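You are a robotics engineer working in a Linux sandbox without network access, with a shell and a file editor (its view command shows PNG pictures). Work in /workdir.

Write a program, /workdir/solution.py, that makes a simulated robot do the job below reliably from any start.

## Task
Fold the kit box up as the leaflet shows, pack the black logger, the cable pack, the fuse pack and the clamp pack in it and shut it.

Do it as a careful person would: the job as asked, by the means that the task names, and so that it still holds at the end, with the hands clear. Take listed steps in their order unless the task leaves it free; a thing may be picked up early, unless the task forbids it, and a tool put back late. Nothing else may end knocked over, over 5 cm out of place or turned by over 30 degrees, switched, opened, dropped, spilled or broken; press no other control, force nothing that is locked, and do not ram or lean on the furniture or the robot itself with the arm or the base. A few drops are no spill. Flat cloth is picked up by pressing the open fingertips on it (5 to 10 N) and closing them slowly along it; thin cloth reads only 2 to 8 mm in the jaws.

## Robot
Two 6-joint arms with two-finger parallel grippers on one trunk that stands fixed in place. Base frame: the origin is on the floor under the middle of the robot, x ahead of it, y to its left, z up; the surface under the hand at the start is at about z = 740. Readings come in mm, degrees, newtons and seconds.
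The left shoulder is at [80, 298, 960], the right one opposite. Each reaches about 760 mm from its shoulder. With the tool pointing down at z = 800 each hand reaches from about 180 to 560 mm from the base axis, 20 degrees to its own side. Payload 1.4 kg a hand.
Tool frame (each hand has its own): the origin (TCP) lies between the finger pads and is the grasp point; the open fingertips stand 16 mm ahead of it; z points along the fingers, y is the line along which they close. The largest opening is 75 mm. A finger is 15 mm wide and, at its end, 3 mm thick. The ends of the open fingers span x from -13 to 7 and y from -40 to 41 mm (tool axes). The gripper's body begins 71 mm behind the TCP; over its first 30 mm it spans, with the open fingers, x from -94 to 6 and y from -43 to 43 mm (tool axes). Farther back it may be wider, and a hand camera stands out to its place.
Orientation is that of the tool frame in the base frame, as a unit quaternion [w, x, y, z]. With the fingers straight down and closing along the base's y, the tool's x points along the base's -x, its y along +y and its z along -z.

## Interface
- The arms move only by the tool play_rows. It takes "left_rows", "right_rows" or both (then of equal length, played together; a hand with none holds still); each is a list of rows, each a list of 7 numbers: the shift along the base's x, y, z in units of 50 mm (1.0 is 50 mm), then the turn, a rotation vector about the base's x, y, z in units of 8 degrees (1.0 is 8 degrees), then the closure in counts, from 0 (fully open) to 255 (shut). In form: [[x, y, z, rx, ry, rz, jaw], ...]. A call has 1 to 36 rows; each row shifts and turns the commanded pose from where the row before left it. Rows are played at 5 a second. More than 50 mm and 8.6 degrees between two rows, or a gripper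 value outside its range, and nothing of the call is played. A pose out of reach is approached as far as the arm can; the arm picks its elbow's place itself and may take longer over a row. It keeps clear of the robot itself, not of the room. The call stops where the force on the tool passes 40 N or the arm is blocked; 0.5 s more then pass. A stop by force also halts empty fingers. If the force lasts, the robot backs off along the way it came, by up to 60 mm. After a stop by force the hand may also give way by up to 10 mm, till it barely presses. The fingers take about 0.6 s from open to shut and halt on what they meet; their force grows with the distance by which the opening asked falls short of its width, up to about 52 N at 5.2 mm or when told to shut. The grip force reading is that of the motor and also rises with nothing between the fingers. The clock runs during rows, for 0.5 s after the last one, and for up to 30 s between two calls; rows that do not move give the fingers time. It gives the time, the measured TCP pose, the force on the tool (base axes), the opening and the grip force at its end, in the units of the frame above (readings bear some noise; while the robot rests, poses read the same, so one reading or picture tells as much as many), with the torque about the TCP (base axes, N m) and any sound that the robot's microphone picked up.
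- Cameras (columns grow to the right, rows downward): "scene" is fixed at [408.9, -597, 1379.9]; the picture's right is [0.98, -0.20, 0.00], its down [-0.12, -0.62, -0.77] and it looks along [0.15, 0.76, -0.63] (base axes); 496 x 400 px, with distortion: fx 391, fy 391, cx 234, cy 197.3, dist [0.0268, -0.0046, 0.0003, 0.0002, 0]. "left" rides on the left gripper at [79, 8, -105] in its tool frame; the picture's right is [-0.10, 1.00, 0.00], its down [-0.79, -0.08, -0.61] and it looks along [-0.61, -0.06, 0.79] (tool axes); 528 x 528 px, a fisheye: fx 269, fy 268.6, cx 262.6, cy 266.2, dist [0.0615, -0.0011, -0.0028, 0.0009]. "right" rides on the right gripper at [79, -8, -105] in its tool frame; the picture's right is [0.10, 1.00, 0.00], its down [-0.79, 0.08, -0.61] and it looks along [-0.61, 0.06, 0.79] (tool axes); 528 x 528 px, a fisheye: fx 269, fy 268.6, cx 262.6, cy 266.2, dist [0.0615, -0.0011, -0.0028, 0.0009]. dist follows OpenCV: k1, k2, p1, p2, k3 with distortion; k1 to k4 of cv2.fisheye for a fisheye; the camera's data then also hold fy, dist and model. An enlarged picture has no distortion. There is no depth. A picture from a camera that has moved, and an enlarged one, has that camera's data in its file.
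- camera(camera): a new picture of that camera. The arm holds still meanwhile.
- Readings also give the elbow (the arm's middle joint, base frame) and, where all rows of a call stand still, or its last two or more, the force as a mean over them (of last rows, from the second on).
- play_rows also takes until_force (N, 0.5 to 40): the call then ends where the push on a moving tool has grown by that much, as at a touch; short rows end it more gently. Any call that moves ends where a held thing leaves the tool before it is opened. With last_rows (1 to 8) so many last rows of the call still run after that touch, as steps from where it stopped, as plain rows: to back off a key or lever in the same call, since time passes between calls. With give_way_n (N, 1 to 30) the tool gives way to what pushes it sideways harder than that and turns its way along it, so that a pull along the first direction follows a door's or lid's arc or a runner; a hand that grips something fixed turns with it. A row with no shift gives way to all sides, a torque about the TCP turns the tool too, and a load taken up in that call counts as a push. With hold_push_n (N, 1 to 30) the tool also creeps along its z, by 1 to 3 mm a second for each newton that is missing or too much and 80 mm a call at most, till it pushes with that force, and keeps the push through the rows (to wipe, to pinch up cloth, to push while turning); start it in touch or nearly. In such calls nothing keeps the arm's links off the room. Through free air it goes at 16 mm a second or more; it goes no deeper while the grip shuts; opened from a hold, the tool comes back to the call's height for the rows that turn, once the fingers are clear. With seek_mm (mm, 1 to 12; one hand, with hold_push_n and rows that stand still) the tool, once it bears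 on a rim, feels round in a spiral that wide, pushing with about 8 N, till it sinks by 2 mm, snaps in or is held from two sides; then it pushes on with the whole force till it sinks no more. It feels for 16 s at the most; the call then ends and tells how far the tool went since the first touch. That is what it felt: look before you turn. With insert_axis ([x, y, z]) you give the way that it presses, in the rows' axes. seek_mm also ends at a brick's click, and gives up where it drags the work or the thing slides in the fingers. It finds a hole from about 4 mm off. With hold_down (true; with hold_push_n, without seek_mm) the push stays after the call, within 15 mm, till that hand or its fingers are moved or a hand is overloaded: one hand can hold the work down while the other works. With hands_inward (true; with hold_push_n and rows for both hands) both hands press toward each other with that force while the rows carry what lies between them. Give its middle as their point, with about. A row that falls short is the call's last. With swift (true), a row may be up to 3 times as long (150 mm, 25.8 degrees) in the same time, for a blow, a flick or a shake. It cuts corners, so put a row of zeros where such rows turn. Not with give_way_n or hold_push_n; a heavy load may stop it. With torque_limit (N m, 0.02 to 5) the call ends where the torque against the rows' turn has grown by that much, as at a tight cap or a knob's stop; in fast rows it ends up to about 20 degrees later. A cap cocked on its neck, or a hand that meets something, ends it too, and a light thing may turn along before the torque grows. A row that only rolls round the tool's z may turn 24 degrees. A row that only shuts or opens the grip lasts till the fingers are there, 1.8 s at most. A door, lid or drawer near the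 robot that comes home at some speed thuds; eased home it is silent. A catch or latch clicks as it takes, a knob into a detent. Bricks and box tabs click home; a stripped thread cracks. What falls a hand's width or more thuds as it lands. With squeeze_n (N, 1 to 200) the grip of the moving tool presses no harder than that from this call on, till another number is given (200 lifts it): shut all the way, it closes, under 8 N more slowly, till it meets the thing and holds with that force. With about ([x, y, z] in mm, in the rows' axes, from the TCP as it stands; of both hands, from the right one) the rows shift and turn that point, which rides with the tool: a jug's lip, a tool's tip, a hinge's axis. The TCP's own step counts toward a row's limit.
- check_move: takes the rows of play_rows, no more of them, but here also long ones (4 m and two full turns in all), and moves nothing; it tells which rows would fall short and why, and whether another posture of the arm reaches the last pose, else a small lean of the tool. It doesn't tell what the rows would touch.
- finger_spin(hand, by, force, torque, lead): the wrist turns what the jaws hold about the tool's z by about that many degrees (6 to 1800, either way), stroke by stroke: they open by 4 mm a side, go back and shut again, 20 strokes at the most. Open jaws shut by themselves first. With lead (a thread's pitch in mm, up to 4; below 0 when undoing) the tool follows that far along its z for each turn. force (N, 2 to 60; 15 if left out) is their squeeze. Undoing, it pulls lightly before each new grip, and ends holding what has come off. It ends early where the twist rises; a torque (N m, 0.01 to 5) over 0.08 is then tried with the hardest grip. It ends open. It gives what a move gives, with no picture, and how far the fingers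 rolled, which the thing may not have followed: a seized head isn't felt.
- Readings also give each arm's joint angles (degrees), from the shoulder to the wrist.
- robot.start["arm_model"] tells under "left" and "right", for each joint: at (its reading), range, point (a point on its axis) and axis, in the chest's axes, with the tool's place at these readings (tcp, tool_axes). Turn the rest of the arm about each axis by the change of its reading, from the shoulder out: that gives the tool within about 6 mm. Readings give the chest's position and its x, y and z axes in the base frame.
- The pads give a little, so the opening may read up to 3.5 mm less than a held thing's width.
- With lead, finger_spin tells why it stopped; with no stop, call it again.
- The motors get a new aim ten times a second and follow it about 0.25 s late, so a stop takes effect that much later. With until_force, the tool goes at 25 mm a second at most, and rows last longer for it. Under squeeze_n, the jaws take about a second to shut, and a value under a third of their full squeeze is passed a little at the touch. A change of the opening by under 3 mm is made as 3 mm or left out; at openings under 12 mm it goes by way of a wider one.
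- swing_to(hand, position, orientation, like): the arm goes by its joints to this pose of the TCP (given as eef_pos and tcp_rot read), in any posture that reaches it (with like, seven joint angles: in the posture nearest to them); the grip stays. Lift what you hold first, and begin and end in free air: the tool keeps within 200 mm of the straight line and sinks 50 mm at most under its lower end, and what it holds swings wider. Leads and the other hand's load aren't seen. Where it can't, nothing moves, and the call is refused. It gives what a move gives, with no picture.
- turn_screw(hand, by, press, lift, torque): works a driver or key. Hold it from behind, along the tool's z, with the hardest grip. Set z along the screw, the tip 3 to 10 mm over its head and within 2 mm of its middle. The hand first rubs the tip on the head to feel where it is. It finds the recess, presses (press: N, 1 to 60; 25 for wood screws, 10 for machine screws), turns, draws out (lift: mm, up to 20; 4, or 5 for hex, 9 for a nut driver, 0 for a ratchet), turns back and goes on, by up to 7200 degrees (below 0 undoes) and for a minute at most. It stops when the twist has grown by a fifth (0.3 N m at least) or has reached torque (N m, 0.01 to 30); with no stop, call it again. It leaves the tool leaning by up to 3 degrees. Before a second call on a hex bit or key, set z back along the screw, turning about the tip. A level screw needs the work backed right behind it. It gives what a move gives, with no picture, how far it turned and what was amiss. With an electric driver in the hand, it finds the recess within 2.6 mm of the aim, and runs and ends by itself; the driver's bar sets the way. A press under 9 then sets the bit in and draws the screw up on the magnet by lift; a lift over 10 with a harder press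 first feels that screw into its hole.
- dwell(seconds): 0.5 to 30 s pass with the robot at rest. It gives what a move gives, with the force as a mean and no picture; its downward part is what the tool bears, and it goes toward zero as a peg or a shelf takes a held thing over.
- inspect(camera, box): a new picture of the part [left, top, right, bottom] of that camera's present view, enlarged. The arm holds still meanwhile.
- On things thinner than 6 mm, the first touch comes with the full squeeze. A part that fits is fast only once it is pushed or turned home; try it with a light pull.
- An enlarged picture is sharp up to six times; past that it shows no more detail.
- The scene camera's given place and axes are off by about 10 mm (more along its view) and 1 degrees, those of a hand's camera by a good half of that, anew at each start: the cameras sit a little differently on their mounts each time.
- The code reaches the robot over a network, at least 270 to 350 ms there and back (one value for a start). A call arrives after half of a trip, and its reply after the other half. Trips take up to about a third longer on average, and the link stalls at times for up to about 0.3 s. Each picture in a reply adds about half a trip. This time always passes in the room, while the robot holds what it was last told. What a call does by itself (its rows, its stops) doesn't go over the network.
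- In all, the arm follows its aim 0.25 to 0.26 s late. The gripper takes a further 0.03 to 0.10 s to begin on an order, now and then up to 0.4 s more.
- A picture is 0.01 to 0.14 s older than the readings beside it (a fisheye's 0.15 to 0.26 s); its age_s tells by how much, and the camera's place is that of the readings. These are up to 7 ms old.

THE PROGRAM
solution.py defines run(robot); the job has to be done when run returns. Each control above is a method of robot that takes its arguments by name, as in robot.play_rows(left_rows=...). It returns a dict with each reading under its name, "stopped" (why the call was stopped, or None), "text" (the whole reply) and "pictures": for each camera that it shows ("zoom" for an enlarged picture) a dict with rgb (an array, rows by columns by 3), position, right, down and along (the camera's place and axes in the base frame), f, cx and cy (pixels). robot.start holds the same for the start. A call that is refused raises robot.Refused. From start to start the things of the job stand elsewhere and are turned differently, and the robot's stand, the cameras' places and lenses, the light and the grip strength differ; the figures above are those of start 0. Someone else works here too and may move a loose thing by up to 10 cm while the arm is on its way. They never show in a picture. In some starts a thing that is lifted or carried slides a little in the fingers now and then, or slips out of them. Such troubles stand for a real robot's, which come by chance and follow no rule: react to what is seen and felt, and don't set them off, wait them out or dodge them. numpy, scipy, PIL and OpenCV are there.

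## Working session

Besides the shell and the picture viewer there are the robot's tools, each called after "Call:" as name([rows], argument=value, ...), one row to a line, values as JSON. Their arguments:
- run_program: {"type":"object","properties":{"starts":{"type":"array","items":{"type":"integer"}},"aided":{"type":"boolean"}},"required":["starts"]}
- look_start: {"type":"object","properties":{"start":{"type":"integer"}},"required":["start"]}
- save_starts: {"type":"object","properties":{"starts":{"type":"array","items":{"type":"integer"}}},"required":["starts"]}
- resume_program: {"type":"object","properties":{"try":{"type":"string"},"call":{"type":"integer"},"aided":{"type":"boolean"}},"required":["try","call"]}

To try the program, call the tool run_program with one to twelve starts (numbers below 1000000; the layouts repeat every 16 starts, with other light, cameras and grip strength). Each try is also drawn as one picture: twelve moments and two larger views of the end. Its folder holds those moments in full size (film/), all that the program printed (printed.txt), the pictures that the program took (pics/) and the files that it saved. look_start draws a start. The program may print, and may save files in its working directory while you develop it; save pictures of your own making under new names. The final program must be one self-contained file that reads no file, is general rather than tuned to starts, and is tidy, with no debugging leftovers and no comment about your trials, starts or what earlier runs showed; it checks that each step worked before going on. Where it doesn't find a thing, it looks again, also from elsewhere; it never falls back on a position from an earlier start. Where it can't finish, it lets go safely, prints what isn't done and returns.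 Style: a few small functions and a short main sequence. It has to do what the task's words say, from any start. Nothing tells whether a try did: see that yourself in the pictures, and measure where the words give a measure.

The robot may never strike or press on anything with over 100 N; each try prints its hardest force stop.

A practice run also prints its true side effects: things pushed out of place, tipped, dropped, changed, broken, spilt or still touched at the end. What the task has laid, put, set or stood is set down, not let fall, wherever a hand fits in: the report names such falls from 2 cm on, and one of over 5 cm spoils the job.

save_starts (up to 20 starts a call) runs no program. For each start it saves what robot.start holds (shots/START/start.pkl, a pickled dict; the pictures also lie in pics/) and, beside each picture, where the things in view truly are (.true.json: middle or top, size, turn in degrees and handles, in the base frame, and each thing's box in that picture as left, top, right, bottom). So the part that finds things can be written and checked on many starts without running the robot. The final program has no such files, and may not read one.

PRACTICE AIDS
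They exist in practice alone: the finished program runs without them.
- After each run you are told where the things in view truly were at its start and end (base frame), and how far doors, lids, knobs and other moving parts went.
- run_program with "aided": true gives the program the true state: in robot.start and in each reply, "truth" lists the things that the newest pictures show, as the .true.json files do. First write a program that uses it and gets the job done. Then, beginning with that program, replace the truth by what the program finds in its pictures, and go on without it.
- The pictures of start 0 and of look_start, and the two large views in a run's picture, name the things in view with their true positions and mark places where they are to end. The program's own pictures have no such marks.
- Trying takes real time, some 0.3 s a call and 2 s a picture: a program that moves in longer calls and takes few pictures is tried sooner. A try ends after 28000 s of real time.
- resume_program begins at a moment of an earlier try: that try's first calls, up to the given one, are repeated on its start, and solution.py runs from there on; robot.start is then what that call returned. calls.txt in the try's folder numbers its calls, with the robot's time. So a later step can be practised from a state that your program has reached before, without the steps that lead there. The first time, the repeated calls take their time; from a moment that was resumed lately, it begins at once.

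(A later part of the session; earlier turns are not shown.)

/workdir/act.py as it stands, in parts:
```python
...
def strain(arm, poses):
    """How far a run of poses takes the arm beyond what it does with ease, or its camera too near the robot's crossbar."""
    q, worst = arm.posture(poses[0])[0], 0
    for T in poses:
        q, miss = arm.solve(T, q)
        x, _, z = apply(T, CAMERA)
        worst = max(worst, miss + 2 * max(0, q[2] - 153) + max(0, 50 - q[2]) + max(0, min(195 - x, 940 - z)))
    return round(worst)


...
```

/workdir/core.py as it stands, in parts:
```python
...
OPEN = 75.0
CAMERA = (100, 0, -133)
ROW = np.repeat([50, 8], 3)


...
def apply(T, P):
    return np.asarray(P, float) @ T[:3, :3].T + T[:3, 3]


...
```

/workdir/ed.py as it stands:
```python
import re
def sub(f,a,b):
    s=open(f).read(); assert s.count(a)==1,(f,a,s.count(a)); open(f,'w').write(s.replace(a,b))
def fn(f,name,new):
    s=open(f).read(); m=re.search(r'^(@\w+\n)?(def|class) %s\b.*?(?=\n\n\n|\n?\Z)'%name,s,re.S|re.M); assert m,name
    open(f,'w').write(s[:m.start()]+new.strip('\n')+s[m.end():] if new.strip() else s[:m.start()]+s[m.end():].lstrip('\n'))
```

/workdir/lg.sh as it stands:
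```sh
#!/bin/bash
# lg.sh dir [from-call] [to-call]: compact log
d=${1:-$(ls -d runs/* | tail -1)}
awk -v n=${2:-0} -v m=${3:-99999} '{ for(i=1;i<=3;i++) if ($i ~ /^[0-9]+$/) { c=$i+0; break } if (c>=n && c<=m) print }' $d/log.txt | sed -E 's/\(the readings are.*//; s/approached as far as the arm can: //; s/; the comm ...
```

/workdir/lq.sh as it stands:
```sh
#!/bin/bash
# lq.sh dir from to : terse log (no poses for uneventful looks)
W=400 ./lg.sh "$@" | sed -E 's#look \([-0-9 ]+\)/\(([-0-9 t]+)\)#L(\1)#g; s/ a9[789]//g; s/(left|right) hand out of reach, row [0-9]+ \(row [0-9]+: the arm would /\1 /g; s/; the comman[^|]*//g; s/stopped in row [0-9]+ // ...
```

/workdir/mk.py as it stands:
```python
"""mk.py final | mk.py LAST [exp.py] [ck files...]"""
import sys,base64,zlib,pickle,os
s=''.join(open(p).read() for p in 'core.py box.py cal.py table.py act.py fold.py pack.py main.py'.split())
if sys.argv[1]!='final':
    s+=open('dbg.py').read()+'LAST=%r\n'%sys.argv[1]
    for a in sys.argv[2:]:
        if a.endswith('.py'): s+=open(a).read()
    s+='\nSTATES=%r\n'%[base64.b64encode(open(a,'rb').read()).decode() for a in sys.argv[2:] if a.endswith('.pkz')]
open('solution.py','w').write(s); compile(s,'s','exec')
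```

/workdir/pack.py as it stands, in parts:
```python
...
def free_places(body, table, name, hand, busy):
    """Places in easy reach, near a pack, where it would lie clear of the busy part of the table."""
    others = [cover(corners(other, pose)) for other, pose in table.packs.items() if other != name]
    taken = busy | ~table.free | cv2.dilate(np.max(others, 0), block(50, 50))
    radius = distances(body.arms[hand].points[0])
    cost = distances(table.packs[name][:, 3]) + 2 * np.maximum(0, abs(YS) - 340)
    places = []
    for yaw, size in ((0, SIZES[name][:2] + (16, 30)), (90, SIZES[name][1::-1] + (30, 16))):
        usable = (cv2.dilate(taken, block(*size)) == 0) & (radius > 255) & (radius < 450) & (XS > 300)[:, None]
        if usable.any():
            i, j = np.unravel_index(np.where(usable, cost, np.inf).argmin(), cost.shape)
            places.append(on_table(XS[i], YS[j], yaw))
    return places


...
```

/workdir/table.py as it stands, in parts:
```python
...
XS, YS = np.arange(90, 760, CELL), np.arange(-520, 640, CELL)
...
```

```bash
cd /workdir && python3 - <<'EOF'
from ed import *
sub('core.py','CAMERA = (100, 0, -133)\n','CAMERA = (100, 0, -133)\nBULGES = (CAMERA, (0, 45, -130), (0, -45, -130))\n')
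sub('act.py','''or its camera too near the robot's crossbar."""''','''or the hand too near the robot's crossbar."""''')
sub('act.py','''        x, _, z = apply(T, CAMERA)
        worst = max(worst, miss + 2 * max(0, q[2] - 153) + max(0, 50 - q[2]) + max(0, min(195 - x, 940 - z)))''','''        crowding = max(min(195 - x, 940 - z) for x, _, z in apply(T, BULGES))
        worst = max(worst, miss + 2 * max(0, q[2] - 153) + max(0, 50 - q[2]) + max(0, crowding))''')
sub('pack.py','''(radius < 450) & (XS > 300)[:, None]
''','''(radius < 450)
        usable &= (XS > 300)[:, None] & (YS < table.side - 60)
''')
EOF
python3 mk.py shut && echo BUILT
```

```text
BUILT
```

Call:
run_program(starts=[0,2,4,6,7,10,11,12], aided=true)

```text
start 0: the program ran to its end; ended at 1026 s after 376 calls; force stops 0; side effects: none; picture: runs/101_start0/film.png
truly, at the start (base frame, mm): kit box middle [523.0, 170.0, 741.0], turned -173.0 degrees; black logger middle [376.0, -225.0, 749.0], turned -36.0 degrees; kit box inside top [524.0, 168.0, 743.0], turned -173.0 degrees; cable pack middle [596.0, -217.0, 749.0], turned 20.0 degrees; fuse pack middle [368.0, 373.0, 748.0], turned 26.0 degrees; clamp pack middle [637.0, 454.0, 749.0], turned 5.0 degrees; kit box right lid wing middle [444.0, -61.0, 741.0], turned to 0.0 degrees (shut 90.0, open 0.0); kit box right back ear middle [421.0, 47.0, 741.0], turned to 0.0 degrees (shut 90.0, open 0.0); kit box right front ear middle [395.0, 268.0, 741.0], turned to -0.0 degrees (shut 90.0, open 0.0); kit box lid middle [549.0, -46.0, 741.0], turned to 0.0 degrees (shut 90.0, open 0.0); kit box right side middle [408.0, 157.0, 741.0], turned to 0.0 degrees (shut 90.0, open 0.0); kit box lid flap middle [560.0,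 -147.0, 741.0], turned to 0.0 degrees (shut 90.0, open 0.0); kit box back wall middle [536.0, 60.0, 741.0], turned to -0.0 degrees (shut 90.0, open 0.0); kit box wall top middle [507.0, 308.0, 741.0], turned to -0.0 degrees (shut 90.0, open 0.0); kit box front wall middle [511.0, 281.0, 741.0], turned to -0.0 degrees (shut 90.0, open 0.0); kit box inner wall middle [504.0, 336.0, 741.0], turned to -0.0 degrees (shut 90.0, open 0.0)
truly, at the end (base frame, mm): kit box middle [410.0, 183.0, 742.0], turned 178.0 degrees; black logger middle [376.0, -225.0, 749.0], turned -36.0 degrees; kit box inside top [410.0, 181.0, 743.0], turned 178.0 degrees; cable pack middle [596.0, -217.0, 749.0], turned 20.0 degrees; fuse pack middle [349.0, 402.0, 748.0], turned 0.0 degrees; clamp pack middle [637.0, 454.0, 749.0], turned 5.0 degrees; kit box right front ear middle [345.0, 269.0, 771.0], turned to 88.8 degrees (shut 90.0, open 0.0); kit box right side middle [314.0, 186.0, 766.0], turned to 80.1 degrees (shut 90.0, open 0.0); kit box inner wall middle [415.0, 340.0, 779.0], turned to 0.7 degrees (shut 90.0, open 0.0); kit box wall top middle [414.0, 316.0, 766.0], turned to 0.6 degrees (shut 90.0, open 0.0); kit box front wall middle [413.0, 291.0, 753.0], turned to 27.5 degrees (shut 90.0, open 0.0); kit box right back ear middle [338.0, 102.0, 770.0], turned to 89.0 degrees (shut 90.0, open 0.0); kit box left front ear middle [477.0, 267.0, 768.0], turned to 84.6 degrees (shut 90.0, open 0.0); kit box lid flap middle [399.0, -136.0, 742.0], turned to 1.1 degrees (shut 90.0, open 0.0); kit box left side middle [503.0, 180.0, 766.0], turned to 85.2 degrees (shut 90.0, open 0.0); kit box left back ear middle [473.0, 96.0, 768.0], turned to 85.8 degrees (shut 90.0, open 0.0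)
truly, parts that move: kit box right lid wing turns from 90 (shut) to 0 (open) degrees: 0 at the start, 0 to 0.6 on the way, 0.4 at the end; kit box right back ear turns from 90 (shut) to 0 (open) degrees: 0 at the start, -2.8 to 166.9 on the way, 89 at the end; kit box right front ear turns from 90 (shut) to 0 (open) degrees: -0 at the start, -2.2 to 165.4 on the way, 88.8 at the end; kit box lid turns from 90 (shut) to 0 (open) degrees: 0 at the start, -0.6 to 0.6 on the way, -0 at the end; kit box right side turns from 90 (shut) to 0 (open) degrees: 0 at the start, -0.1 to 136.8 on the way, 80.1 at the end; kit box lid flap turns from 90 (shut) to 0 (open) degrees: 0 at the start, 0 to 2.4 on the way, 1.1 at the end; kit box back wall turns from 90 (shut) to 0 (open) degrees: -0 at the start, -3.5 to 2.3 on the way, -0.1 at the end; kit box wall top turns from 90 (shut) to 0 (open) degrees: -0 at the start, -0 to 6.9 on the way, 0.6 at the end
STOPPED front the front wall would not lock

start 2: the program ran to its end; ended at 1046 s after 388 calls; force stops 0; side effects: none; picture: runs/101_start2/film.png
truly, at the start (base frame, mm): kit box middle [436.0, 92.0, 741.0], turned -161.0 degrees; black logger middle [360.0, -265.0, 749.0], turned 119.0 degrees; kit box inside top [436.0, 91.0, 743.0], turned -161.0 degrees; cable pack middle [669.0, -349.0, 749.0], turned -16.0 degrees; fuse pack middle [467.0, 374.0, 748.0], turned 107.0 degrees; clamp pack middle [586.0, 285.0, 749.0], turned -28.0 degrees; kit box right back ear middle [363.0, -51.0, 741.0], turned to 0.0 degrees (shut 90.0, open 0.0); kit box right lid wing middle [409.0, -151.0, 741.0], turned to 0.0 degrees (shut 90.0, open 0.0); kit box right side middle [326.0, 54.0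, 741.0], turned to 0.0 degrees (shut 90.0, open 0.0); kit box right front ear middle [289.0, 160.0, 741.0], turned to -0.0 degrees (shut 90.0, open 0.0); kit box back wall middle [473.0, -13.0, 741.0], turned to -0.0 degrees (shut 90.0, open 0.0); kit box lid middle [508.0, -112.0, 741.0], turned to 0.0 degrees (shut 90.0, open 0.0); kit box front wall middle [399.0, 197.0, 741.0], turned to -0.0 degrees (shut 90.0, open 0.0); kit box wall top middle [389.0, 224.0, 741.0], turned to -0.0 degrees (shut 90.0, open 0.0); kit box inner wall middle [380.0, 250.0, 741.0], turned to -0.0 degrees (shut 90.0, open 0.0); kit box lid flap middle [542.0, -208.0, 741.0], turned to 0.0 degrees (shut 90.0, open 0.0)
truly, at the end (base frame, mm): kit box middle [370.0, 123.0, 741.0], turned -179.0 degrees; black logger middle [357.0, -306.0, 749.0], turned -178.0 degrees; kit box inside top [370.0, 122.0, 743.0], turned -179.0 degrees; cable pack middle [669.0, -349.0, 749.0], turned -16.0 degrees; fuse pack middle [467.0, 374.0, 748.0], turned 107.0 degrees; clamp pack middle [586.0, 285.0, 749.0], turned -28.0 degrees; kit box inner wall middle [367.0, 282.0, 776.0], turned to 0.6 degrees (shut 90.0, open 0.0); kit box right front ear middle [303.0, 206.0, 770.0], turned to 88.7 degrees (shut 90.0, open 0.0); kit box wall top middle [368.0, 257.0, 764.0], turned to 0.5 degrees (shut 90.0, open 0.0); kit box front wall middle [368.0, 232.0, 752.0], turned to 25.0 degrees (shut 90.0, open 0.0); kit box right side middle [275.0, 122.0, 766.0], turned to 82.1 degrees (shut 90.0, open 0.0); kit box lid flap middle [375.0, -195.0, 742.0], turned to 0.4 degrees (shut 90.0, open 0.0); kit box left front ear middle [434.0, 210.0, 769.0], turned to 84.3 degrees (shut 90.0, open 0.0); kit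 box right lid wing middle [267.0, -99.0, 742.0], turned to 0.4 degrees (shut 90.0, open 0.0); kit box lid middle [373.0, -94.0, 742.0], turned to -0.0 degrees (shut 90.0, open 0.0); kit box right back ear middle [304.0, 39.0, 770.0], turned to 89.6 degrees (shut 90.0, open 0.0)
truly, parts that move: kit box right back ear turns from 90 (shut) to 0 (open) degrees: 0 at the start, -8.3 to 166.5 on the way, 89.6 at the end; kit box right lid wing turns from 90 (shut) to 0 (open) degrees: 0 at the start, 0 to 0.5 on the way, 0.4 at the end; kit box right side turns from 90 (shut) to 0 (open) degrees: 0 at the start, -0.2 to 140.7 on the way, 82.1 at the end; kit box right front ear turns from 90 (shut) to 0 (open) degrees: -0 at the start, -8.6 to 165.9 on the way, 88.7 at the end; kit box back wall turns from 90 (shut) to 0 (open) degrees: -0 at the start, -1.2 to 1.6 on the way, 0 at the end; kit box lid turns from 90 (shut) to 0 (open) degrees: 0 at the start, -0.1 to 0.7 on the way, -0 at the end; kit box front wall turns from 90 (shut) to 0 (open) degrees: -0 at the start, -2.6 to 78.6 on the way, 25 at the end; kit box wall top turns from 90 (shut) to 0 (open) degrees: -0 at the start, -0 to 6.9 on the way, 0.5 at the end
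STOPPED front the front wall would not lock

start 4: the program ran to its end; ended at 1004 s after 374 calls; force stops 0; side effects: none; picture: runs/101_start4/film.png
truly, at the start (base frame, mm): kit box middle [344.0, 240.0, 741.0], turned -164.0 degrees; black logger middle [242.0, -141.0, 749.0], turned -90.0 degrees; kit box inside top [345.0, 239.0, 743.0], turned -164.0 degrees; cable pack middle [452.0, -201.0, 749.0], turned -13.0 degrees; fuse pack middle [381.0, 515.0, 748.0], turned -39.0 degrees; clamp pack middle [204.0, 436.0, 749.0], turned 12.0 degrees; kit box right lid wing middle [302.0, -1.0, 741.0], turned to 0.0 degrees (shut 90.0, open 0.0); kit box inner wall middle [299.0, 401.0, 741.0], turned to -0.0 degrees (shut 90.0, open 0.0); kit box right back ear middle [263.0, 102.0, 741.0], turned to 0.0 degrees (shut 90.0, open 0.0); kit box wall top middle [306.0, 374.0, 741.0], turned to -0.0 degrees (shut 90.0, open 0.0); kit box front wall middle [314.0, 348.0, 741.0], turned to -0.0 degrees (shut 90.0, open 0.0); kit box left front ear middle [425.0, 380.0, 741.0], turned to -0.0 degrees (shut 90.0, open 0.0); kit box lid middle [404.0, 31.0, 741.0], turned to 0.0 degrees (shut 90.0, open 0.0); kit box back wall middle [375.0, 133.0, 741.0], turned to -0.0 degrees (shut 90.0, open 0.0); kit box right front ear middle [202.0, 317.0, 741.0], turned to -0.0 degrees (shut 90.0, open 0.0); kit box right side middle [233.0, 209.0, 741.0], turned to 0.0 degrees (shut 90.0, open 0.0)
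truly, at the end (base frame, mm): kit box middle [408.0, 178.0, 742.0], turned 175.0 degrees; black logger middle [300.0, -237.0, 749.0], turned -92.0 degrees; kit box inside top [408.0, 177.0, 743.0], turned 175.0 degrees; cable pack middle [449.0, -232.0, 749.0], turned 0.0 degrees; fuse pack middle [381.0, 515.0, 748.0], turned -39.0 degrees; kit box right front ear middle [351.0, 268.0, 770.0], turned to 88.7 degrees (shut 90.0, open 0.0); kit box right side middle [314.0, 188.0, 766.0], turned to 81.6 degrees (shut 90.0, open 0.0); kit box inner wall middle [424.0, 335.0, 779.0], turned to 0.8 degrees (shut 90.0, open 0.0); kit box wall top middle [421.0, 311.0, 766.0], turned to 0.7 degrees (shut 90.0, open 0.0); kit box front wall middle [419.0, 287.0, 753.0], turned to 27.4 degrees (shut 90.0, open 0.0); kit box right back ear middle [333.0, 102.0, 770.0], turned to 88.7 degrees (shut 90.0, open 0.0); folded blue t-shirt middle [357.0, -436.0, 769.0], turned -89.0 degrees; kit box lid flap middle [378.0, -139.0, 742.0], turned to 0.8 degrees (shut 90.0, open 0.0); kit box left front ear middle [481.0, 258.0, 769.0], turned to 85.0 degrees (shut 90.0, open 0.0); folded blue t-shirt middle [374.0, -431.0, 749.0], turned -91.0 degrees; kit box left side middle [502.0, 170.0, 766.0], turned to 84.9 degrees (shut 90.0, open 0.0)
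truly, parts that move: kit box right lid wing turns from 90 (shut) to 0 (open) degrees: 0 at the start, 0 to 0.7 on the way, 0.6 at the end; kit box inner wall turns from 90 (shut) to 0 (open) degrees: -0 at the start, -0 to 5.9 on the way, 0.8 at the end; kit box right back ear turns from 90 (shut) to 0 (open) degrees: 0 at the start, -7.3 to 166.3 on the way, 88.7 at the end; kit box wall top turns from 90 (shut) to 0 (open) degrees: -0 at the start, -0 to 6.8 on the way, 0.7 at the end; kit box front wall turns from 90 (shut) to 0 (open) degrees: -0 at the start, -0.3 to 79.3 on the way, 27.4 at the end; kit box left front ear turns from 90 (shut) to 0 (open) degrees: -0 at the start, -35.4 to 156.1 on the way, 85 at the end; kit box lid turns from 90 (shut) to 0 (open) degrees: 0 at the start, -0.1 to 1.4 on the way, 0.1 at the end; kit box back wall turns from 90 (shut) to 0 (open) degrees: -0 at the start, -1.8 to 1.6 on the way, -0.1 at the end
STOPPED front the front wall would not lock

start 6: the program ran to its end; ended at 1502 s after 570 calls; force stops 0; side effects: none; picture: runs/101_start6/film.png
truly, at the start (base frame, mm): kit box middle [346.0, 183.0, 741.0], turned 153.0 degrees; black logger middle [345.0, -209.0, 749.0], turned -23.0 degrees; kit box inside top [345.0, 182.0, 743.0], turned 153.0 degrees; cable pack middle [532.0, -251.0, 749.0], turned 174.0 degrees; fuse pack middle [247.0, 402.0, 748.0], turned 104.0 degrees; clamp pack middle [343.0, 458.0, 749.0], turned -165.0 degrees; kit box lid middle [246.0, -10.0, 741.0], turned to 0.0 degrees (shut 90.0, open 0.0); kit box right front ear middle [294.0, 336.0, 741.0], turned to -0.0 degrees (shut 90.0, open 0.0); kit box left lid wing middle [339.0, -62.0, 741.0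], turned to 0.0 degrees (shut 90.0, open 0.0); kit box wall top middle [409.0, 307.0, 741.0], turned to -0.0 degrees (shut 90.0, open 0.0); kit box inner wall middle [422.0, 331.0, 741.0], turned to -0.0 degrees (shut 90.0, open 0.0); kit box front wall middle [397.0, 282.0, 741.0], turned to -0.0 degrees (shut 90.0, open 0.0); kit box lid flap middle [200.0, -100.0, 741.0], turned to 0.0 degrees (shut 90.0, open 0.0); kit box back wall middle [295.0, 84.0, 741.0], turned to -0.0 degrees (shut 90.0, open 0.0); kit box right lid wing middle [151.0, 35.0, 741.0], turned to 0.0 degrees (shut 90.0, open 0.0); kit box left back ear middle [398.0, 32.0, 741.0], turned to 0.0 degrees (shut 90.0, open 0.0)
truly, at the end (base frame, mm): kit box middle [384.0, 38.0, 741.0], turned -169.0 degrees; black logger middle [337.0, -223.0, 749.0], turned 1.0 degrees; kit box inside top [384.0, 37.0, 743.0], turned -169.0 degrees; cable pack middle [357.0, 1.0, 752.0], turned -169.0 degrees; fuse pack middle [429.0, 18.0, 751.0], turned 11.0 degrees; clamp pack middle [415.0, 75.0, 752.0], turned -169.0 degrees; kit box lid flap middle [428.0, -192.0, 889.0], turned to 84.6 degrees (shut 90.0, open 0.0); kit box right lid wing middle [333.0, -154.0, 831.0], turned to 94.7 degrees (shut 90.0, open 0.0); kit box lid middle [419.0, -149.0, 816.0], turned to 26.3 degrees (shut 90.0, open 0.0); kit box wall top middle [368.0, 120.0, 791.0], turned to 88.4 degrees (shut 90.0, open 0.0); kit box right front ear middle [307.0, 108.0, 766.0], turned to 89.6 degrees (shut 90.0, open 0.0); kit box front wall middle [367.0, 124.0, 766.0], turned to 89.4 degrees (shut 90.0, open 0.0); kit box inner wall middle [369.0, 117.0, 767.0], turned to 90.7 degrees (shut 90.0, open 0.0); kit box left lid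 wing middle [502.0, -121.0, 831.0], turned to 93.8 degrees (shut 90.0, open 0.0); kit box right back ear middle [336.0, -56.0, 766.0], turned to 89.6 degrees (shut 90.0, open 0.0); folded blue t-shirt middle [357.0, -486.0, 769.0], turned -89.0 degrees
truly, parts that move: kit box lid turns from 90 (shut) to 0 (open) degrees: 0 at the start, -1.2 to 67.1 on the way, 26.3 at the end; kit box right front ear turns from 90 (shut) to 0 (open) degrees: -0 at the start, -6.6 to 165.7 on the way, 89.6 at the end; kit box left lid wing turns from 90 (shut) to 0 (open) degrees: 0 at the start, -2.1 to 156.7 on the way, 93.8 at the end; kit box wall top turns from 90 (shut) to 0 (open) degrees: -0 at the start, -0 to 97.7 on the way, 88.4 at the end; kit box inner wall turns from 90 (shut) to 0 (open) degrees: -0 at the start, -0 to 109.4 on the way, 90.7 at the end; kit box front wall turns from 90 (shut) to 0 (open) degrees: -0 at the start, -0.8 to 90.5 on the way, 89.4 at the end; kit box lid flap turns from 90 (shut) to 0 (open) degrees: 0 at the start, -13.7 to 141.6 on the way, 84.6 at the end; kit box back wall turns from 90 (shut) to 0 (open) degrees: -0 at the start, -5.1 to 90.5 on the way, 19 at the end
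STOPPED pack the black logger could not be put in the box

start 7: the program ran to its end; ended at 1570 s after 580 calls; force stops 2, the hardest at 40 N; side effects: none; picture: runs/101_start7/film.png
truly, at the start (base frame, mm): kit box middle [419.0, 97.0, 741.0], turned 148.0 degrees; black logger middle [368.0, -261.0, 749.0], turned -8.0 degrees; kit box inside top [419.0, 96.0, 743.0], turned 148.0 degrees; cable pack middle [264.0, -296.0, 749.0], turned -1.0 degrees; fuse pack middle [284.0, 385.0, 748.0], turned -162.0 degrees; clamp pack middle [298.0, 290.0, 749.0], turned 3.0 degrees; kit box lid middle [305.0, -87.0, 741.0], turned to 0.0 degrees (shut 90.0, open 0.0); kit box left lid wing middle [393.0, -146.0, 741.0], turned to 0.0 degrees (shut 90.0, open 0.0); kit box back wall middle [361.0, 3.0, 741.0], turned to -0.0 degrees (shut 90.0, open 0.0); kit box lid flap middle [251.0, -174.0, 741.0], turned to 0.0 degrees (shut 90.0, open 0.0); kit box right lid wing middle [213.0, -34.0, 741.0], turned to 0.0 degrees (shut 90.0, open 0.0); kit box left back ear middle [460.0, -58.0, 741.0], turned to 0.0 degrees (shut 90.0, open 0.0); kit box right back ear middle [263.0, 64.0, 741.0], turned to 0.0 degrees (shut 90.0, open 0.0); kit box right side middle [321.0, 159.0, 741.0], turned to 0.0 degrees (shut 90.0, open 0.0); kit box right front ear middle [380.0, 254.0, 741.0], turned to -0.0 degrees (shut 90.0, open 0.0); kit box left side middle [518.0, 36.0, 741.0], turned to 0.0 degrees (shut 90.0, open 0.0)
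truly, at the end (base frame, mm): kit box middle [380.0, 56.0, 741.0], turned -167.0 degrees; black logger middle [369.0, -301.0, 749.0], turned 4.0 degrees; kit box inside top [381.0, 54.0, 743.0], turned -167.0 degrees; cable pack middle [264.0, -296.0, 749.0], turned -1.0 degrees; fuse pack middle [358.0, 473.0, 748.0], turned -155.0 degrees; clamp pack middle [376.0, 394.0, 760.0], turned 10.0 degrees; kit box lid flap middle [417.0, -109.0, 931.0], turned to 84.2 degrees (shut 90.0, open 0.0); kit box right lid wing middle [327.0, -100.0, 856.0], turned to 94.4 degrees (shut 90.0, open 0.0); kit box lid middle [414.0, -97.0, 846.0], turned to 32.3 degrees (shut 90.0, open 0.0); kit box wall top middle [362.0, 137.0, 791.0], turned to 89.2 degrees (shut 90.0, open 0.0); kit box right front ear middle [301.0, 123.0, 766.0], turned to 89.6 degrees (shut 90.0, open 0.0); kit box front wall middle [361.0, 140.0, 766.0], turned to 89.4 degrees (shut 90.0, open 0.0); kit box inner wall middle [363.0, 133.0, 766.0], turned to 89.9 degrees (shut 90.0, open 0.0); kit box left lid wing middle [495.0, -63.0, 856.0], turned to 93.1 degrees (shut 90.0, open 0.0); kit box right back ear middle [336.0, -39.0, 766.0], turned to 90.6 degrees (shut 90.0, open 0.0); kit box back wall middle [403.0, -48.0, 756.0], turned to 35.9 degrees (shut 90.0, open 0.0)
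truly, parts that move: kit box lid turns from 90 (shut) to 0 (open) degrees: 0 at the start, -0.7 to 53.5 on the way, 32.3 at the end; kit box left lid wing turns from 90 (shut) to 0 (open) degrees: 0 at the start, -2.5 to 155.8 on the way, 93.1 at the end; kit box back wall turns from 90 (shut) to 0 (open) degrees: -0 at the start, -2.4 to 87.9 on the way, 35.9 at the end; kit box lid flap turns from 90 (shut) to 0 (open) degrees: 0 at the start, -14.4 to 145.6 on the way, 84.2 at the end; kit box right lid wing turns from 90 (shut) to 0 (open) degrees: 0 at the start, -1.3 to 159.8 on the way, 94.4 at the end; kit box left back ear turns from 90 (shut) to 0 (open) degrees: 0 at the start, -35.2 to 152.7 on the way, 87.7 at the end; kit box right back ear turns from 90 (shut) to 0 (open) degrees: 0 at the start, -7.5 to 163.4 on the way, 90.6 at the end; kit box right side turns from 90 (shut) to 0 (open) degrees: 0 at the start, 0 to 140.2 on the way, 89.8 at the end
STOPPED pack the fuse pack could not be put in the box

start 10: the program ran to its end; ended at 905 s after 337 calls; force stops 0; side effects: none; picture: runs/101_start10/film.png
truly, at the start (base frame, mm): kit box middle [409.0, 162.0, 741.0], turned 168.0 degrees; black logger middle [234.0, -200.0, 749.0], turned 14.0 degrees; kit box inside top [409.0, 161.0, 743.0], turned 168.0 degrees; cable pack middle [545.0, -220.0, 749.0], turned 177.0 degrees; fuse pack middle [255.0, 391.0, 748.0], turned 160.0 degrees; clamp pack middle [416.0, 453.0, 749.0], turned 151.0 degrees; kit box right lid wing middle [259.0, -31.0, 741.0], turned to 0.0 degrees (shut 90.0, open 0.0); kit box right front ear middle [319.0, 297.0, 741.0], turned to -0.0 degrees (shut 90.0, open 0.0); kit box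 right side middle [295.0, 187.0, 741.0], turned to 0.0 degrees (shut 90.0, open 0.0); kit box lid middle [363.0, -50.0, 741.0], turned to 0.0 degrees (shut 90.0, open 0.0); kit box right back ear middle [272.0, 78.0, 741.0], turned to 0.0 degrees (shut 90.0, open 0.0); kit box lid flap middle [342.0, -149.0, 741.0], turned to 0.0 degrees (shut 90.0, open 0.0); kit box front wall middle [432.0, 271.0, 741.0], turned to -0.0 degrees (shut 90.0, open 0.0); kit box wall top middle [438.0, 298.0, 741.0], turned to -0.0 degrees (shut 90.0, open 0.0); kit box back wall middle [386.0, 53.0, 741.0], turned to -0.0 degrees (shut 90.0, open 0.0); kit box inner wall middle [444.0, 325.0, 741.0], turned to -0.0 degrees (shut 90.0, open 0.0)
truly, at the end (base frame, mm): kit box middle [403.0, 172.0, 742.0], turned 177.0 degrees; black logger middle [234.0, -200.0, 749.0], turned 14.0 degrees; kit box inside top [403.0, 171.0, 743.0], turned 177.0 degrees; cable pack middle [545.0, -220.0, 749.0], turned 177.0 degrees; fuse pack middle [255.0, 391.0, 748.0], turned 160.0 degrees; clamp pack middle [416.0, 453.0, 749.0], turned 151.0 degrees; kit box right front ear middle [341.0, 260.0, 770.0], turned to 89.0 degrees (shut 90.0, open 0.0); kit box right side middle [307.0, 178.0, 766.0], turned to 80.8 degrees (shut 90.0, open 0.0); kit box inner wall middle [412.0, 329.0, 780.0], turned to 1.0 degrees (shut 90.0, open 0.0); kit box wall top middle [411.0, 305.0, 766.0], turned to 0.9 degrees (shut 90.0, open 0.0); kit box front wall middle [409.0, 281.0, 753.0], turned to 27.9 degrees (shut 90.0, open 0.0); kit box left front ear middle [473.0, 253.0, 769.0], turned to 86.3 degrees (shut 90.0, open 0.0); kit box right back ear middle [330.0, 93.0, 770.0], turned to 88.4 degrees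 (shut 90.0, open 0.0); kit box lid flap middle [384.0, -146.0, 742.0], turned to 0.5 degrees (shut 90.0, open 0.0); folded blue t-shirt middle [357.0, -486.0, 769.0], turned -89.0 degrees; kit box left side middle [497.0, 167.0, 766.0], turned to 84.0 degrees (shut 90.0, open 0.0)
truly, parts that move: kit box right lid wing turns from 90 (shut) to 0 (open) degrees: 0 at the start, 0 to 0.8 on the way, 0.6 at the end; kit box right front ear turns from 90 (shut) to 0 (open) degrees: -0 at the start, -4.2 to 165.4 on the way, 89 at the end; kit box right side turns from 90 (shut) to 0 (open) degrees: 0 at the start, 0 to 138.1 on the way, 80.8 at the end; kit box lid turns from 90 (shut) to 0 (open) degrees: 0 at the start, -1.4 to 0.5 on the way, 0 at the end; kit box right back ear turns from 90 (shut) to 0 (open) degrees: 0 at the start, -4.7 to 164.5 on the way, 88.4 at the end; kit box lid flap turns from 90 (shut) to 0 (open) degrees: 0 at the start, 0 to 3.1 on the way, 0.5 at the end; kit box front wall turns from 90 (shut) to 0 (open) degrees: -0 at the start, -4.8 to 79.1 on the way, 27.9 at the end; kit box wall top turns from 90 (shut) to 0 (open) degrees: -0 at the start, -0 to 7.1 on the way, 0.9 at the end
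STOPPED front the front wall would not lock

start 11: the program ran to its end; ended at 1042 s after 378 calls; force stops 0; side effects: none; picture: runs/101_start11/film.png
truly, at the start (base frame, mm): kit box middle [473.0, 58.0, 741.0], turned 171.0 degrees; black logger middle [418.0, -344.0, 749.0], turned 47.0 degrees; kit box inside top [473.0, 57.0, 743.0], turned 171.0 degrees; cable pack middle [549.0, -354.0, 749.0], turned 173.0 degrees; fuse pack middle [401.0, 353.0, 748.0], turned 62.0 degrees; clamp pack middle [647.0, 337.0, 749.0], turned -83.0 degrees; kit box right front ear middle [376.0, 188.0, 741.0], turned to -0.0 degrees (shut 90.0, open 0.0); kit box right lid wing middle [334.0, -143.0, 741.0], turned to 0.0 degrees (shut 90.0, open 0.0); kit box right side middle [358.0, 77.0, 741.0], turned to 0.0 degrees (shut 90.0, open 0.0); kit box front wall middle [491.0, 168.0, 741.0], turned to -0.0 degrees (shut 90.0, open 0.0); kit box right back ear middle [341.0, -33.0, 741.0], turned to 0.0 degrees (shut 90.0, open 0.0); kit box wall top middle [495.0, 196.0, 741.0], turned to -0.0 degrees (shut 90.0, open 0.0); kit box inner wall middle [499.0, 223.0, 741.0], turned to -0.0 degrees (shut 90.0, open 0.0); kit box lid middle [439.0, -156.0, 741.0], turned to 0.0 degrees (shut 90.0, open 0.0); kit box lid flap middle [423.0, -256.0, 741.0], turned to 0.0 degrees (shut 90.0, open 0.0); kit box back wall middle [456.0, -51.0, 741.0], turned to -0.0 degrees (shut 90.0, open 0.0)
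truly, at the end (base frame, mm): kit box middle [392.0, 115.0, 742.0], turned 179.0 degrees; black logger middle [418.0, -344.0, 749.0], turned 47.0 degrees; kit box inside top [392.0, 113.0, 743.0], turned 179.0 degrees; cable pack middle [549.0, -354.0, 749.0], turned 173.0 degrees; fuse pack middle [401.0, 353.0, 748.0], turned 62.0 degrees; clamp pack middle [647.0, 337.0, 749.0], turned -83.0 degrees; kit box right front ear middle [328.0, 200.0, 770.0], turned to 88.9 degrees (shut 90.0, open 0.0); kit box inner wall middle [396.0, 271.0, 781.0], turned to 0.9 degrees (shut 90.0, open 0.0); kit box wall top middle [395.0, 247.0, 767.0], turned to 0.8 degrees (shut 90.0, open 0.0); kit box front wall middle [395.0, 223.0, 753.0], turned to 28.8 degrees (shut 90.0, open 0.0); kit box lid flap middle [384.0, -204.0, 742.0], turned to 0.3 degrees (shut 90.0, open 0.0); kit box right side middle [297.0, 117.0, 766.0], turned to 80.7 degrees (shut 90.0, open 0.0); kit box right lid wing middle [281.0, -103.0, 742.0], turned to 0.2 degrees (shut 90.0, open 0.0); kit box left front ear middle [459.0, 198.0, 768.0], turned to 87.0 degrees (shut 90.0, open 0.0); kit box lid middle [387.0, -103.0, 741.0], turned to 0.1 degrees (shut 90.0, open 0.0); kit box right back ear middle [322.0, 33.0, 770.0], turned to 89.8 degrees (shut 90.0, open 0.0)
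truly, parts that move: kit box right front ear turns from 90 (shut) to 0 (open) degrees: -0 at the start, -6.1 to 165.7 on the way, 88.9 at the end; kit box right lid wing turns from 90 (shut) to 0 (open) degrees: 0 at the start, 0 to 0.3 on the way, 0.2 at the end; kit box right side turns from 90 (shut) to 0 (open) degrees: 0 at the start, -0.2 to 139.6 on the way, 80.7 at the end; kit box front wall turns from 90 (shut) to 0 (open) degrees: -0 at the start, -3.2 to 80.8 on the way, 28.8 at the end; kit box right back ear turns from 90 (shut) to 0 (open) degrees: 0 at the start, -6.4 to 166.5 on the way, 89.8 at the end; kit box wall top turns from 90 (shut) to 0 (open) degrees: -0 at the start, -0 to 7 on the way, 0.8 at the end; kit box inner wall turns from 90 (shut) to 0 (open) degrees: -0 at the start, -0 to 6.1 on the way, 0.9 at the end; kit box lid turns from 90 (shut) to 0 (open) degrees: 0 at the start, 0 to 0.9 on the way, 0.1 at the end
STOPPED front the front wall would not lock

start 12: the program ran to its end; ended at 1567 s after 575 calls; force stops 0; side effects: none; picture: runs/101_start12/film.png
truly, at the start (base frame, mm): kit box middle [343.0, 138.0, 741.0], turned -171.0 degrees; black logger middle [287.0, -247.0, 749.0], turned 137.0 degrees; kit box inside top [344.0, 136.0, 743.0], turned -171.0 degrees; cable pack middle [540.0, -244.0, 749.0], turned -158.0 degrees; fuse pack middle [481.0, 389.0, 748.0], turned -91.0 degrees; clamp pack middle [361.0, 420.0, 749.0], turned 62.0 degrees; kit box right back ear middle [247.0, 10.0, 741.0], turned to 0.0 degrees (shut 90.0, open 0.0); kit box right lid wing middle [275.0, -97.0, 741.0], turned to 0.0 degrees (shut 90.0, open 0.0); kit box back wall middle [361.0, 28.0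, 741.0], turned to -0.0 degrees (shut 90.0, open 0.0); kit box lid middle [379.0, -76.0, 741.0], turned to 0.0 degrees (shut 90.0, open 0.0); kit box wall top middle [321.0, 275.0, 741.0], turned to -0.0 degrees (shut 90.0, open 0.0); kit box inner wall middle [316.0, 302.0, 741.0], turned to 0.0 degrees (shut 90.0, open 0.0); kit box front wall middle [325.0, 248.0, 741.0], turned to -0.0 degrees (shut 90.0, open 0.0); kit box right side middle [229.0, 119.0, 741.0], turned to 0.0 degrees (shut 90.0, open 0.0); kit box right front ear middle [211.0, 230.0, 741.0], turned to -0.0 degrees (shut 90.0, open 0.0); kit box lid flap middle [395.0, -177.0, 741.0], turned to 0.0 degrees (shut 90.0, open 0.0)
truly, at the end (base frame, mm): kit box middle [383.0, 38.0, 741.0], turned -169.0 degrees; kit box inside top [383.0, 36.0, 743.0], turned -169.0 degrees; kit box wall top middle [368.0, 120.0, 791.0], turned to 88.1 degrees (shut 90.0, open 0.0); kit box front wall middle [367.0, 123.0, 766.0], turned to 89.4 degrees (shut 90.0, open 0.0); kit box inner wall middle [368.0, 116.0, 767.0], turned to 91.1 degrees (shut 90.0, open 0.0); kit box lid flap middle [369.0, 111.0, 764.0], turned to 85.0 degrees (shut 90.0, open 0.0); kit box right back ear middle [335.0, -56.0, 766.0], turned to 89.4 degrees (shut 90.0, open 0.0); kit box back wall middle [399.0, -49.0, 766.0], turned to 87.6 degrees (shut 90.0, open 0.0); folded blue t-shirt middle [407.0, -486.0, 769.0], turned -89.0 degrees; kit box lid middle [384.0, 31.0, 787.0], turned to 94.7 degrees (shut 90.0, open 0.0); kit box right side middle [293.0, 21.0, 766.0], turned to 89.7 degrees (shut 90.0, open 0.0); kit box right lid wing middle [299.0, 17.0, 768.0], turned to 93.2 degrees (shut 90.0, open 0.0); folded blue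 t-shirt middle [424.0, -481.0, 749.0], turned -91.0 degrees; kit box left side middle [473.0, 54.0, 766.0], turned to 90.0 degrees (shut 90.0, open 0.0); kit box left lid wing middle [469.0, 49.0, 768.0], turned to 92.3 degrees (shut 90.0, open 0.0)
truly, parts that move: kit box right back ear turns from 90 (shut) to 0 (open) degrees: 0 at the start, -8.8 to 165.7 on the way, 89.4 at the end; kit box right lid wing turns from 90 (shut) to 0 (open) degrees: 0 at the start, -1.8 to 156.1 on the way, 93.2 at the end; kit box back wall turns from 90 (shut) to 0 (open) degrees: -0 at the start, -4.3 to 90.5 on the way, 87.6 at the end; kit box lid turns from 90 (shut) to 0 (open) degrees: 0 at the start, -0.8 to 94.8 on the way, 94.7 at the end; kit box wall top turns from 90 (shut) to 0 (open) degrees: -0 at the start, -0 to 97.5 on the way, 88.1 at the end; kit box inner wall turns from 90 (shut) to 0 (open) degrees: 0 at the start, 0 to 109.8 on the way, 91.1 at the end; kit box front wall turns from 90 (shut) to 0 (open) degrees: -0 at the start, -0.5 to 90.5 on the way, 89.4 at the end; kit box right side turns from 90 (shut) to 0 (open) degrees: 0 at the start, 0 to 140.8 on the way, 89.7 at the end
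DONE shut 575
```

```bash
cd /workdir; for s in 0 2 10; do echo "--- $s"; ./lq.sh runs/101_start$s | grep -A3 '== front' | cut -c1-1800; done
```

```text
--- 0
== front call 249 t718|250 hold_side|253 L(401 164 -2) s-=90/90|257 raise_front|264 L(400 159 -2) front=35/38 inner=5/1|269 roll_front TROUBLE w0/2|273 WD|279 L(404 167 -3) front=30/29 inner=-1/1 s-=90/80|284 hold_side|286 L(404 168 -2) s-=90/90|291 roll_front TROUBLE w0/2|296 WD|302 L(405 173 -2) inner=4/1 s-=90/80|307 hold_side|310 L(409 174 -2) s-=90/90|315 roll_front TROUBLE w0/2|319 WD|325 L(410 183 -2) top=-10/1 inner=11/1 s-=90/80| 331 ['right meet the other arm 4]|330 hold_side TROUBLE w75/40|333 WD|336 L(410 183 -2) top=-0/1 inner=1/1| 342 ['right meet the other arm 5]|341 hold_side TROUBLE w75/40|344 WD|347 L(410 183 -2) front=27/28| 353 ['right meet the other arm 41]|352 hold_side TROUBLE w75/40|355 WD|358 L(410 183 -2)| 364 ['right meet the other arm 6]|363 hold_side TROUBLE w75/40|366 WD|369 L(410 183 -2) top=-5/1 inner=5/1|STOPPED the front wall would not lock|373 WD|
--- 2
== front call 218 t613|219 hold_side|221 L(378 86 -1) s-=90/90|225 raise_front|232 L(381 81 -1) front=35/38 inner=5/1|237 roll_front TROUBLE w0/2|241 WD|247 L(384 90 -1) front=26/28 top=7/1 inner=-2/1 s-=90/82|252 hold_side|255 L(382 91 -1) s-=90/90|260 roll_front TROUBLE w0/2|264 WD|270 L(383 97 -1) top=-4/1 inner=8/1 s-=90/82|275 hold_side|277 L(380 98 -1) s-=90/91|282 roll_front TROUBLE w0/2|285 WD|291 L(380 103 -1) top=3/1 inner=-3/1 s-=90/82|296 hold_side|299 L(380 105 0) s-=90/90|304 roll_front TROUBLE w0/2|308 WD|314 L(380 110 0) top=-8/1 inner=12/1 s-=90/82|319 hold_side|321 L(375 112 0) s-=90/91|326 roll_front TROUBLE w0/2|329 WD|335 L(376 119 0) front=22/25 top=15/1 inner=-10/1 s-=90/82|340 hold_side|343 L(376 121 1) s-=90/90|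 349 ['the left forearm leant on something, up to 24 N', '(left hand): the arm was blocked|347 raise_front TROUBLE w69/2|351 WD| 353 ['the left forearm leant on something, up to 18 N']| 354 ['the left forearm leant on something, up to 14 N']| 355 ['the left forearm leant on something, up to 14 N']| 356 ['the left forearm leant on something, up to 13 N']|357 L(370 117 1) top=9/0 inner=-4/1 s-=90/82|362 hold_side|365 L(370 118 1) s-=90/89|370 roll_front TROUBLE w0/2|375 WD|381 L(370 123 1) top=1/0 inner=4/1 s-=90/82|STOPPED the front wall would not lock|385 WD|
--- 10
== front call 224 t638|225 hold_side|228 L(397 166 -3) s-=90/90|232 raise_front|238 L(395 161 -3) front=36/38 inner=5/1|243 roll_front TROUBLE w0/2|247 WD|253 L(402 163 -4) front=27/28 top=-6/1 inner=11/1 s-=90/81| 259 ['right meet the other arm 6]|258 hold_side TROUBLE w75/40|261 WD|264 L(402 163 -4) top=-3/1 inner=4/1| 270 ['right meet the other arm 40]|269 hold_side TROUBLE w75/40|272 WD|275 L(402 163 -4) inner=10/1| 281 ['right meet the other arm 35]|280 hold_side TROUBLE w75/40|283 WD|286 L(402 163 -4) top=3/1 inner=-1/1|291 hold_side|294 L(402 166 -3) s-=90/90|299 roll_front TROUBLE w0/2|302 WD|308 L(403 172 -3) s-=90/81| 314 ['right meet the other arm 9]|313 hold_side TROUBLE w75/40|316 WD|319 L(403 172 -3) top=-1/1 inner=5/1| 325 ['right meet the other arm 4]|324 hold_side TROUBLE w75/40|327 WD|330 L(403 172 -3) inner=1/1|STOPPED the front wall would not lock|334 WD|
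```

View /workdir/runs/101_start12/film.png

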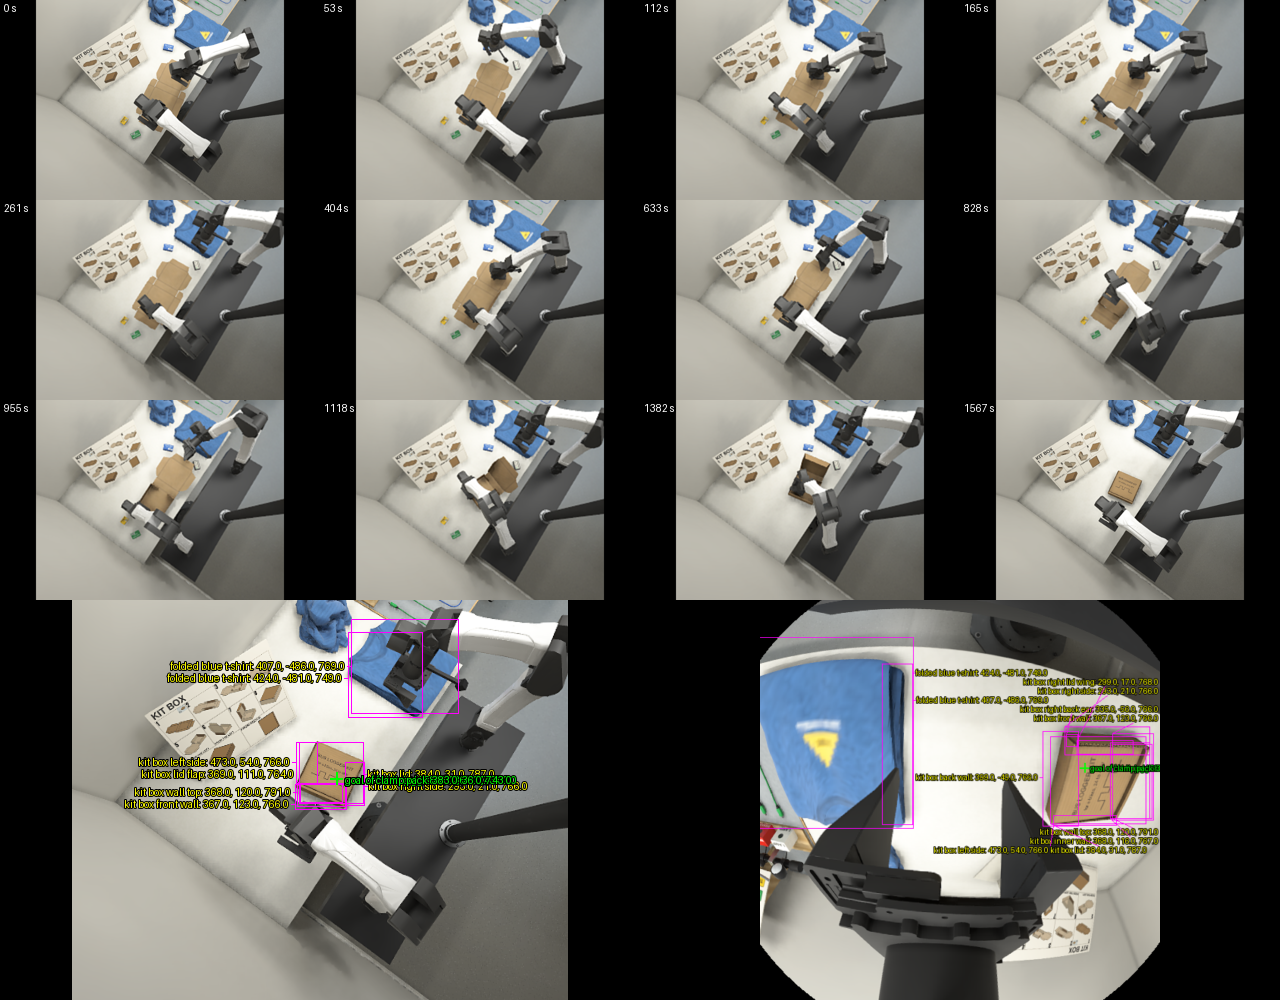

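```bash
cd /workdir && for d in runs/101_start{6,7,12,4,11} runs/100_start{1,3,4}; do echo "--- $d"; ./lg.sh $d | tr '\n' '|' | grep -o '== front.*' | sed 's/== lid.*//' | cut -c1-650; done
```

```text
--- runs/101_start6
== front call 208 t602|w1.9 209 hold_side|211 look (386 164 -2)/(387 167 -1) s-=90/90 a96,96,96|215 raise_front|222 look (385 160 -2)/(385 164 -1) front=36/38 inner=5/1 a95,95,95,95,95,95|229 roll_front /(385 164 -1) front=/90 top=/71 inner=/109 s+=/89|234 squeeze_front /(385 164 -1) top=/77 inner=/102|242 look (385 160 -2)/(386 165 -1) a95,95,95,95,95,95| TEXT 250 ['heard: click, click']|248 press_front|251 look (386 160 -2)/(386 165 -1) top=90/89 inner=90/90 fe-=90/90 a96,96,96|
--- runs/101_start7
== front call 250 t702|w2.1 251 hold_side|253 look (379 78 -3)/(379 101 0) s-=90/90 a98|257 raise_front|263 look (381 69 -4)/(381 92 0) front=36/37 inner=5/1 a98|268 roll_front /(381 92 0) front=/90 top=/70 inner=/110 s+=/90 fe+=/90| TEXT 274 ['heard: click, click']|272 squeeze_front /(381 92 0) top=/79 inner=/100|280 look (392 68 -4)/(391 94 -1) a98|284 press_front|287 look (391 68 -4)/(391 94 -1) top=90/90 inner=90/89 fe-=90/90 a98|
--- runs/101_start12
== front call 311 t831|w2.3 312 hold_side|315 look (378 142 -2)/(378 149 0) s-=90/90 a98|319 raise_front|326 look (379 136 -2)/(377 144 0) front=37/38 inner=5/1 a98|331 roll_front /(377 144 0) front=/90 top=/70 inner=/110 s+=/89|337 squeeze_front /(378 144 0) top=/76 inner=/103|345 look (379 135 -2)/(378 145 0) a98| TEXT 351 ['heard: click, click']|349 press_front|352 look (378 135 -2)/(377 145 0) top=90/90 inner=90/89 fe-=90/90 a98|
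--- runs/101_start4
== front call 247 t697|w2.2 248 hold_side|251 look (394 169 -4)/(396 163 -5) s-=90/90 a97|255 raise_front|262 look (395 163 -4)/(396 159 -5) front=36/38 inner=5/1 a97|267 roll_front TROUBLE w0/2|271 WITHDRAW the inner wall did not roll in|277 look (399 173 -4)/(401 168 -5) front=28/28 top=-12/1 inner=13/1 s-=90/82 a98|w2.2 282 hold_side|285 look (402 173 -4)/(404 168 -5) s-=90/89 a97,97,97|290 roll_front TROUBLE w0/2|294 WITHDRAW the inner wall did not roll in|300 look (402 179 -4)/(405 173 -5) top=-8/1 inner=8/1 s-=90/82 a97|w2.2 305 hold_side|308 look (405 179 -5)/(407 173 -6) s-=90/90 a97,97,97|313 roll_front TROUBLE w0/2|317 WITHDRAW the 
--- runs/101_start11
== front call 211 t605|w2.2 212 hold_side|214 look (396 78 -3)/(390 84 -2) s-=90/90 a98|218 raise_front|224 look (400 69 -3)/(389 79 -2 t2) front=35/39 inner=5/1 a97|229 roll_front TROUBLE w0/2|234 WITHDRAW the inner wall did not roll in|240 look (399 75 -3)/(391 81 -3) front=29/29 top=-8/1 inner=9/1 s-=90/81 a98|w2.2 245 hold_side|248 look (397 76 -3)/(390 82 -2) s-=90/90 a98|253 roll_front TROUBLE w0/2|256 WITHDRAW the inner wall did not roll in|262 look (397 80 -3)/(390 87 -2) s-=90/81 a98|w2.2 267 hold_side|269 look (393 80 -3)/(388 87 -2) s-=90/90 a98|274 roll_front TROUBLE w0/2|277 WITHDRAW the inner wall did not roll in|283 look (397 8
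--- runs/100_start1
== front call 214 t601|w2.2 215 hold_side|217 look (390 70 -4)/(381 73 -3) s-=90/90 a98|221 raise_front|228 look (390 66 -4)/(380 69 -4) front=38/39 a98|233 roll_front /(381 69 -4) front=/90 top=/70 inner=/110 s+=/90 fe+=/90|238 squeeze_front /(381 69 -4) top=/77 inner=/102|246 look (390 65 -4)/(381 69 -4) front=87/90 s-=86/90 a98| TEXT 253 ['heard: click, click']|250 press_front|254 look (391 64 -4)/(381 69 -4) top=89/89 inner=90/90 a98|
--- runs/100_start3
== front call 267 t719|w2.1 268 hold_side| TEXT 274 ['left hand out of reach, row 1 (row 1: the arm would meet the other arm; short by 9.0 mm and 2.0 degrees)']|271 look TROUBLE w74/2|276 WITHDRAW a pose was out of reach|282 look (382 73 -2)/(379 74 -2) s-=82/81 s+=82/85 a98|w2.1 287 hold_side| TEXT 292 ['left hand out of reach, row 1 (row 1: the arm would meet the other arm; short by 19.0 mm and 4.0 degrees)']|292 REFUSED swing_to left it found no way there; nothing moved|289 look TROUBLE w74/2|293 WITHDRAW a pose was out of reach|300 look (382 72 -3)/(377 73 -2) a99|w2.1 305 hold_side| TEXT 310 ['left hand out of reach, row 1 (row 1: the ar
--- runs/100_start4
== front call 536 t1301|w2.2 537 hold_side| TEXT 542 ['left hand out of reach, row 1 (row 1: the arm would meet the other arm; short by 13.0 mm and 3.0 degrees)']|543 REFUSED swing_to right it found no way there; nothing moved|539 look TROUBLE w75/2|543 WITHDRAW a pose was out of reach|543 REFUSED swing_to right it found no way there; nothing moved|550 look (395 167 -3)/(396 161 -4) a98|w2.2 555 hold_side| TEXT 561 ['left hand out of reach, row 1 (row 1: the arm would meet the other arm; short by 3.0 mm and 0.0 degrees)']|561 REFUSED swing_to left it found no way there; nothing moved|558 look TROUBLE w75/2|562 WITHDRAW a pose was out of reach
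```

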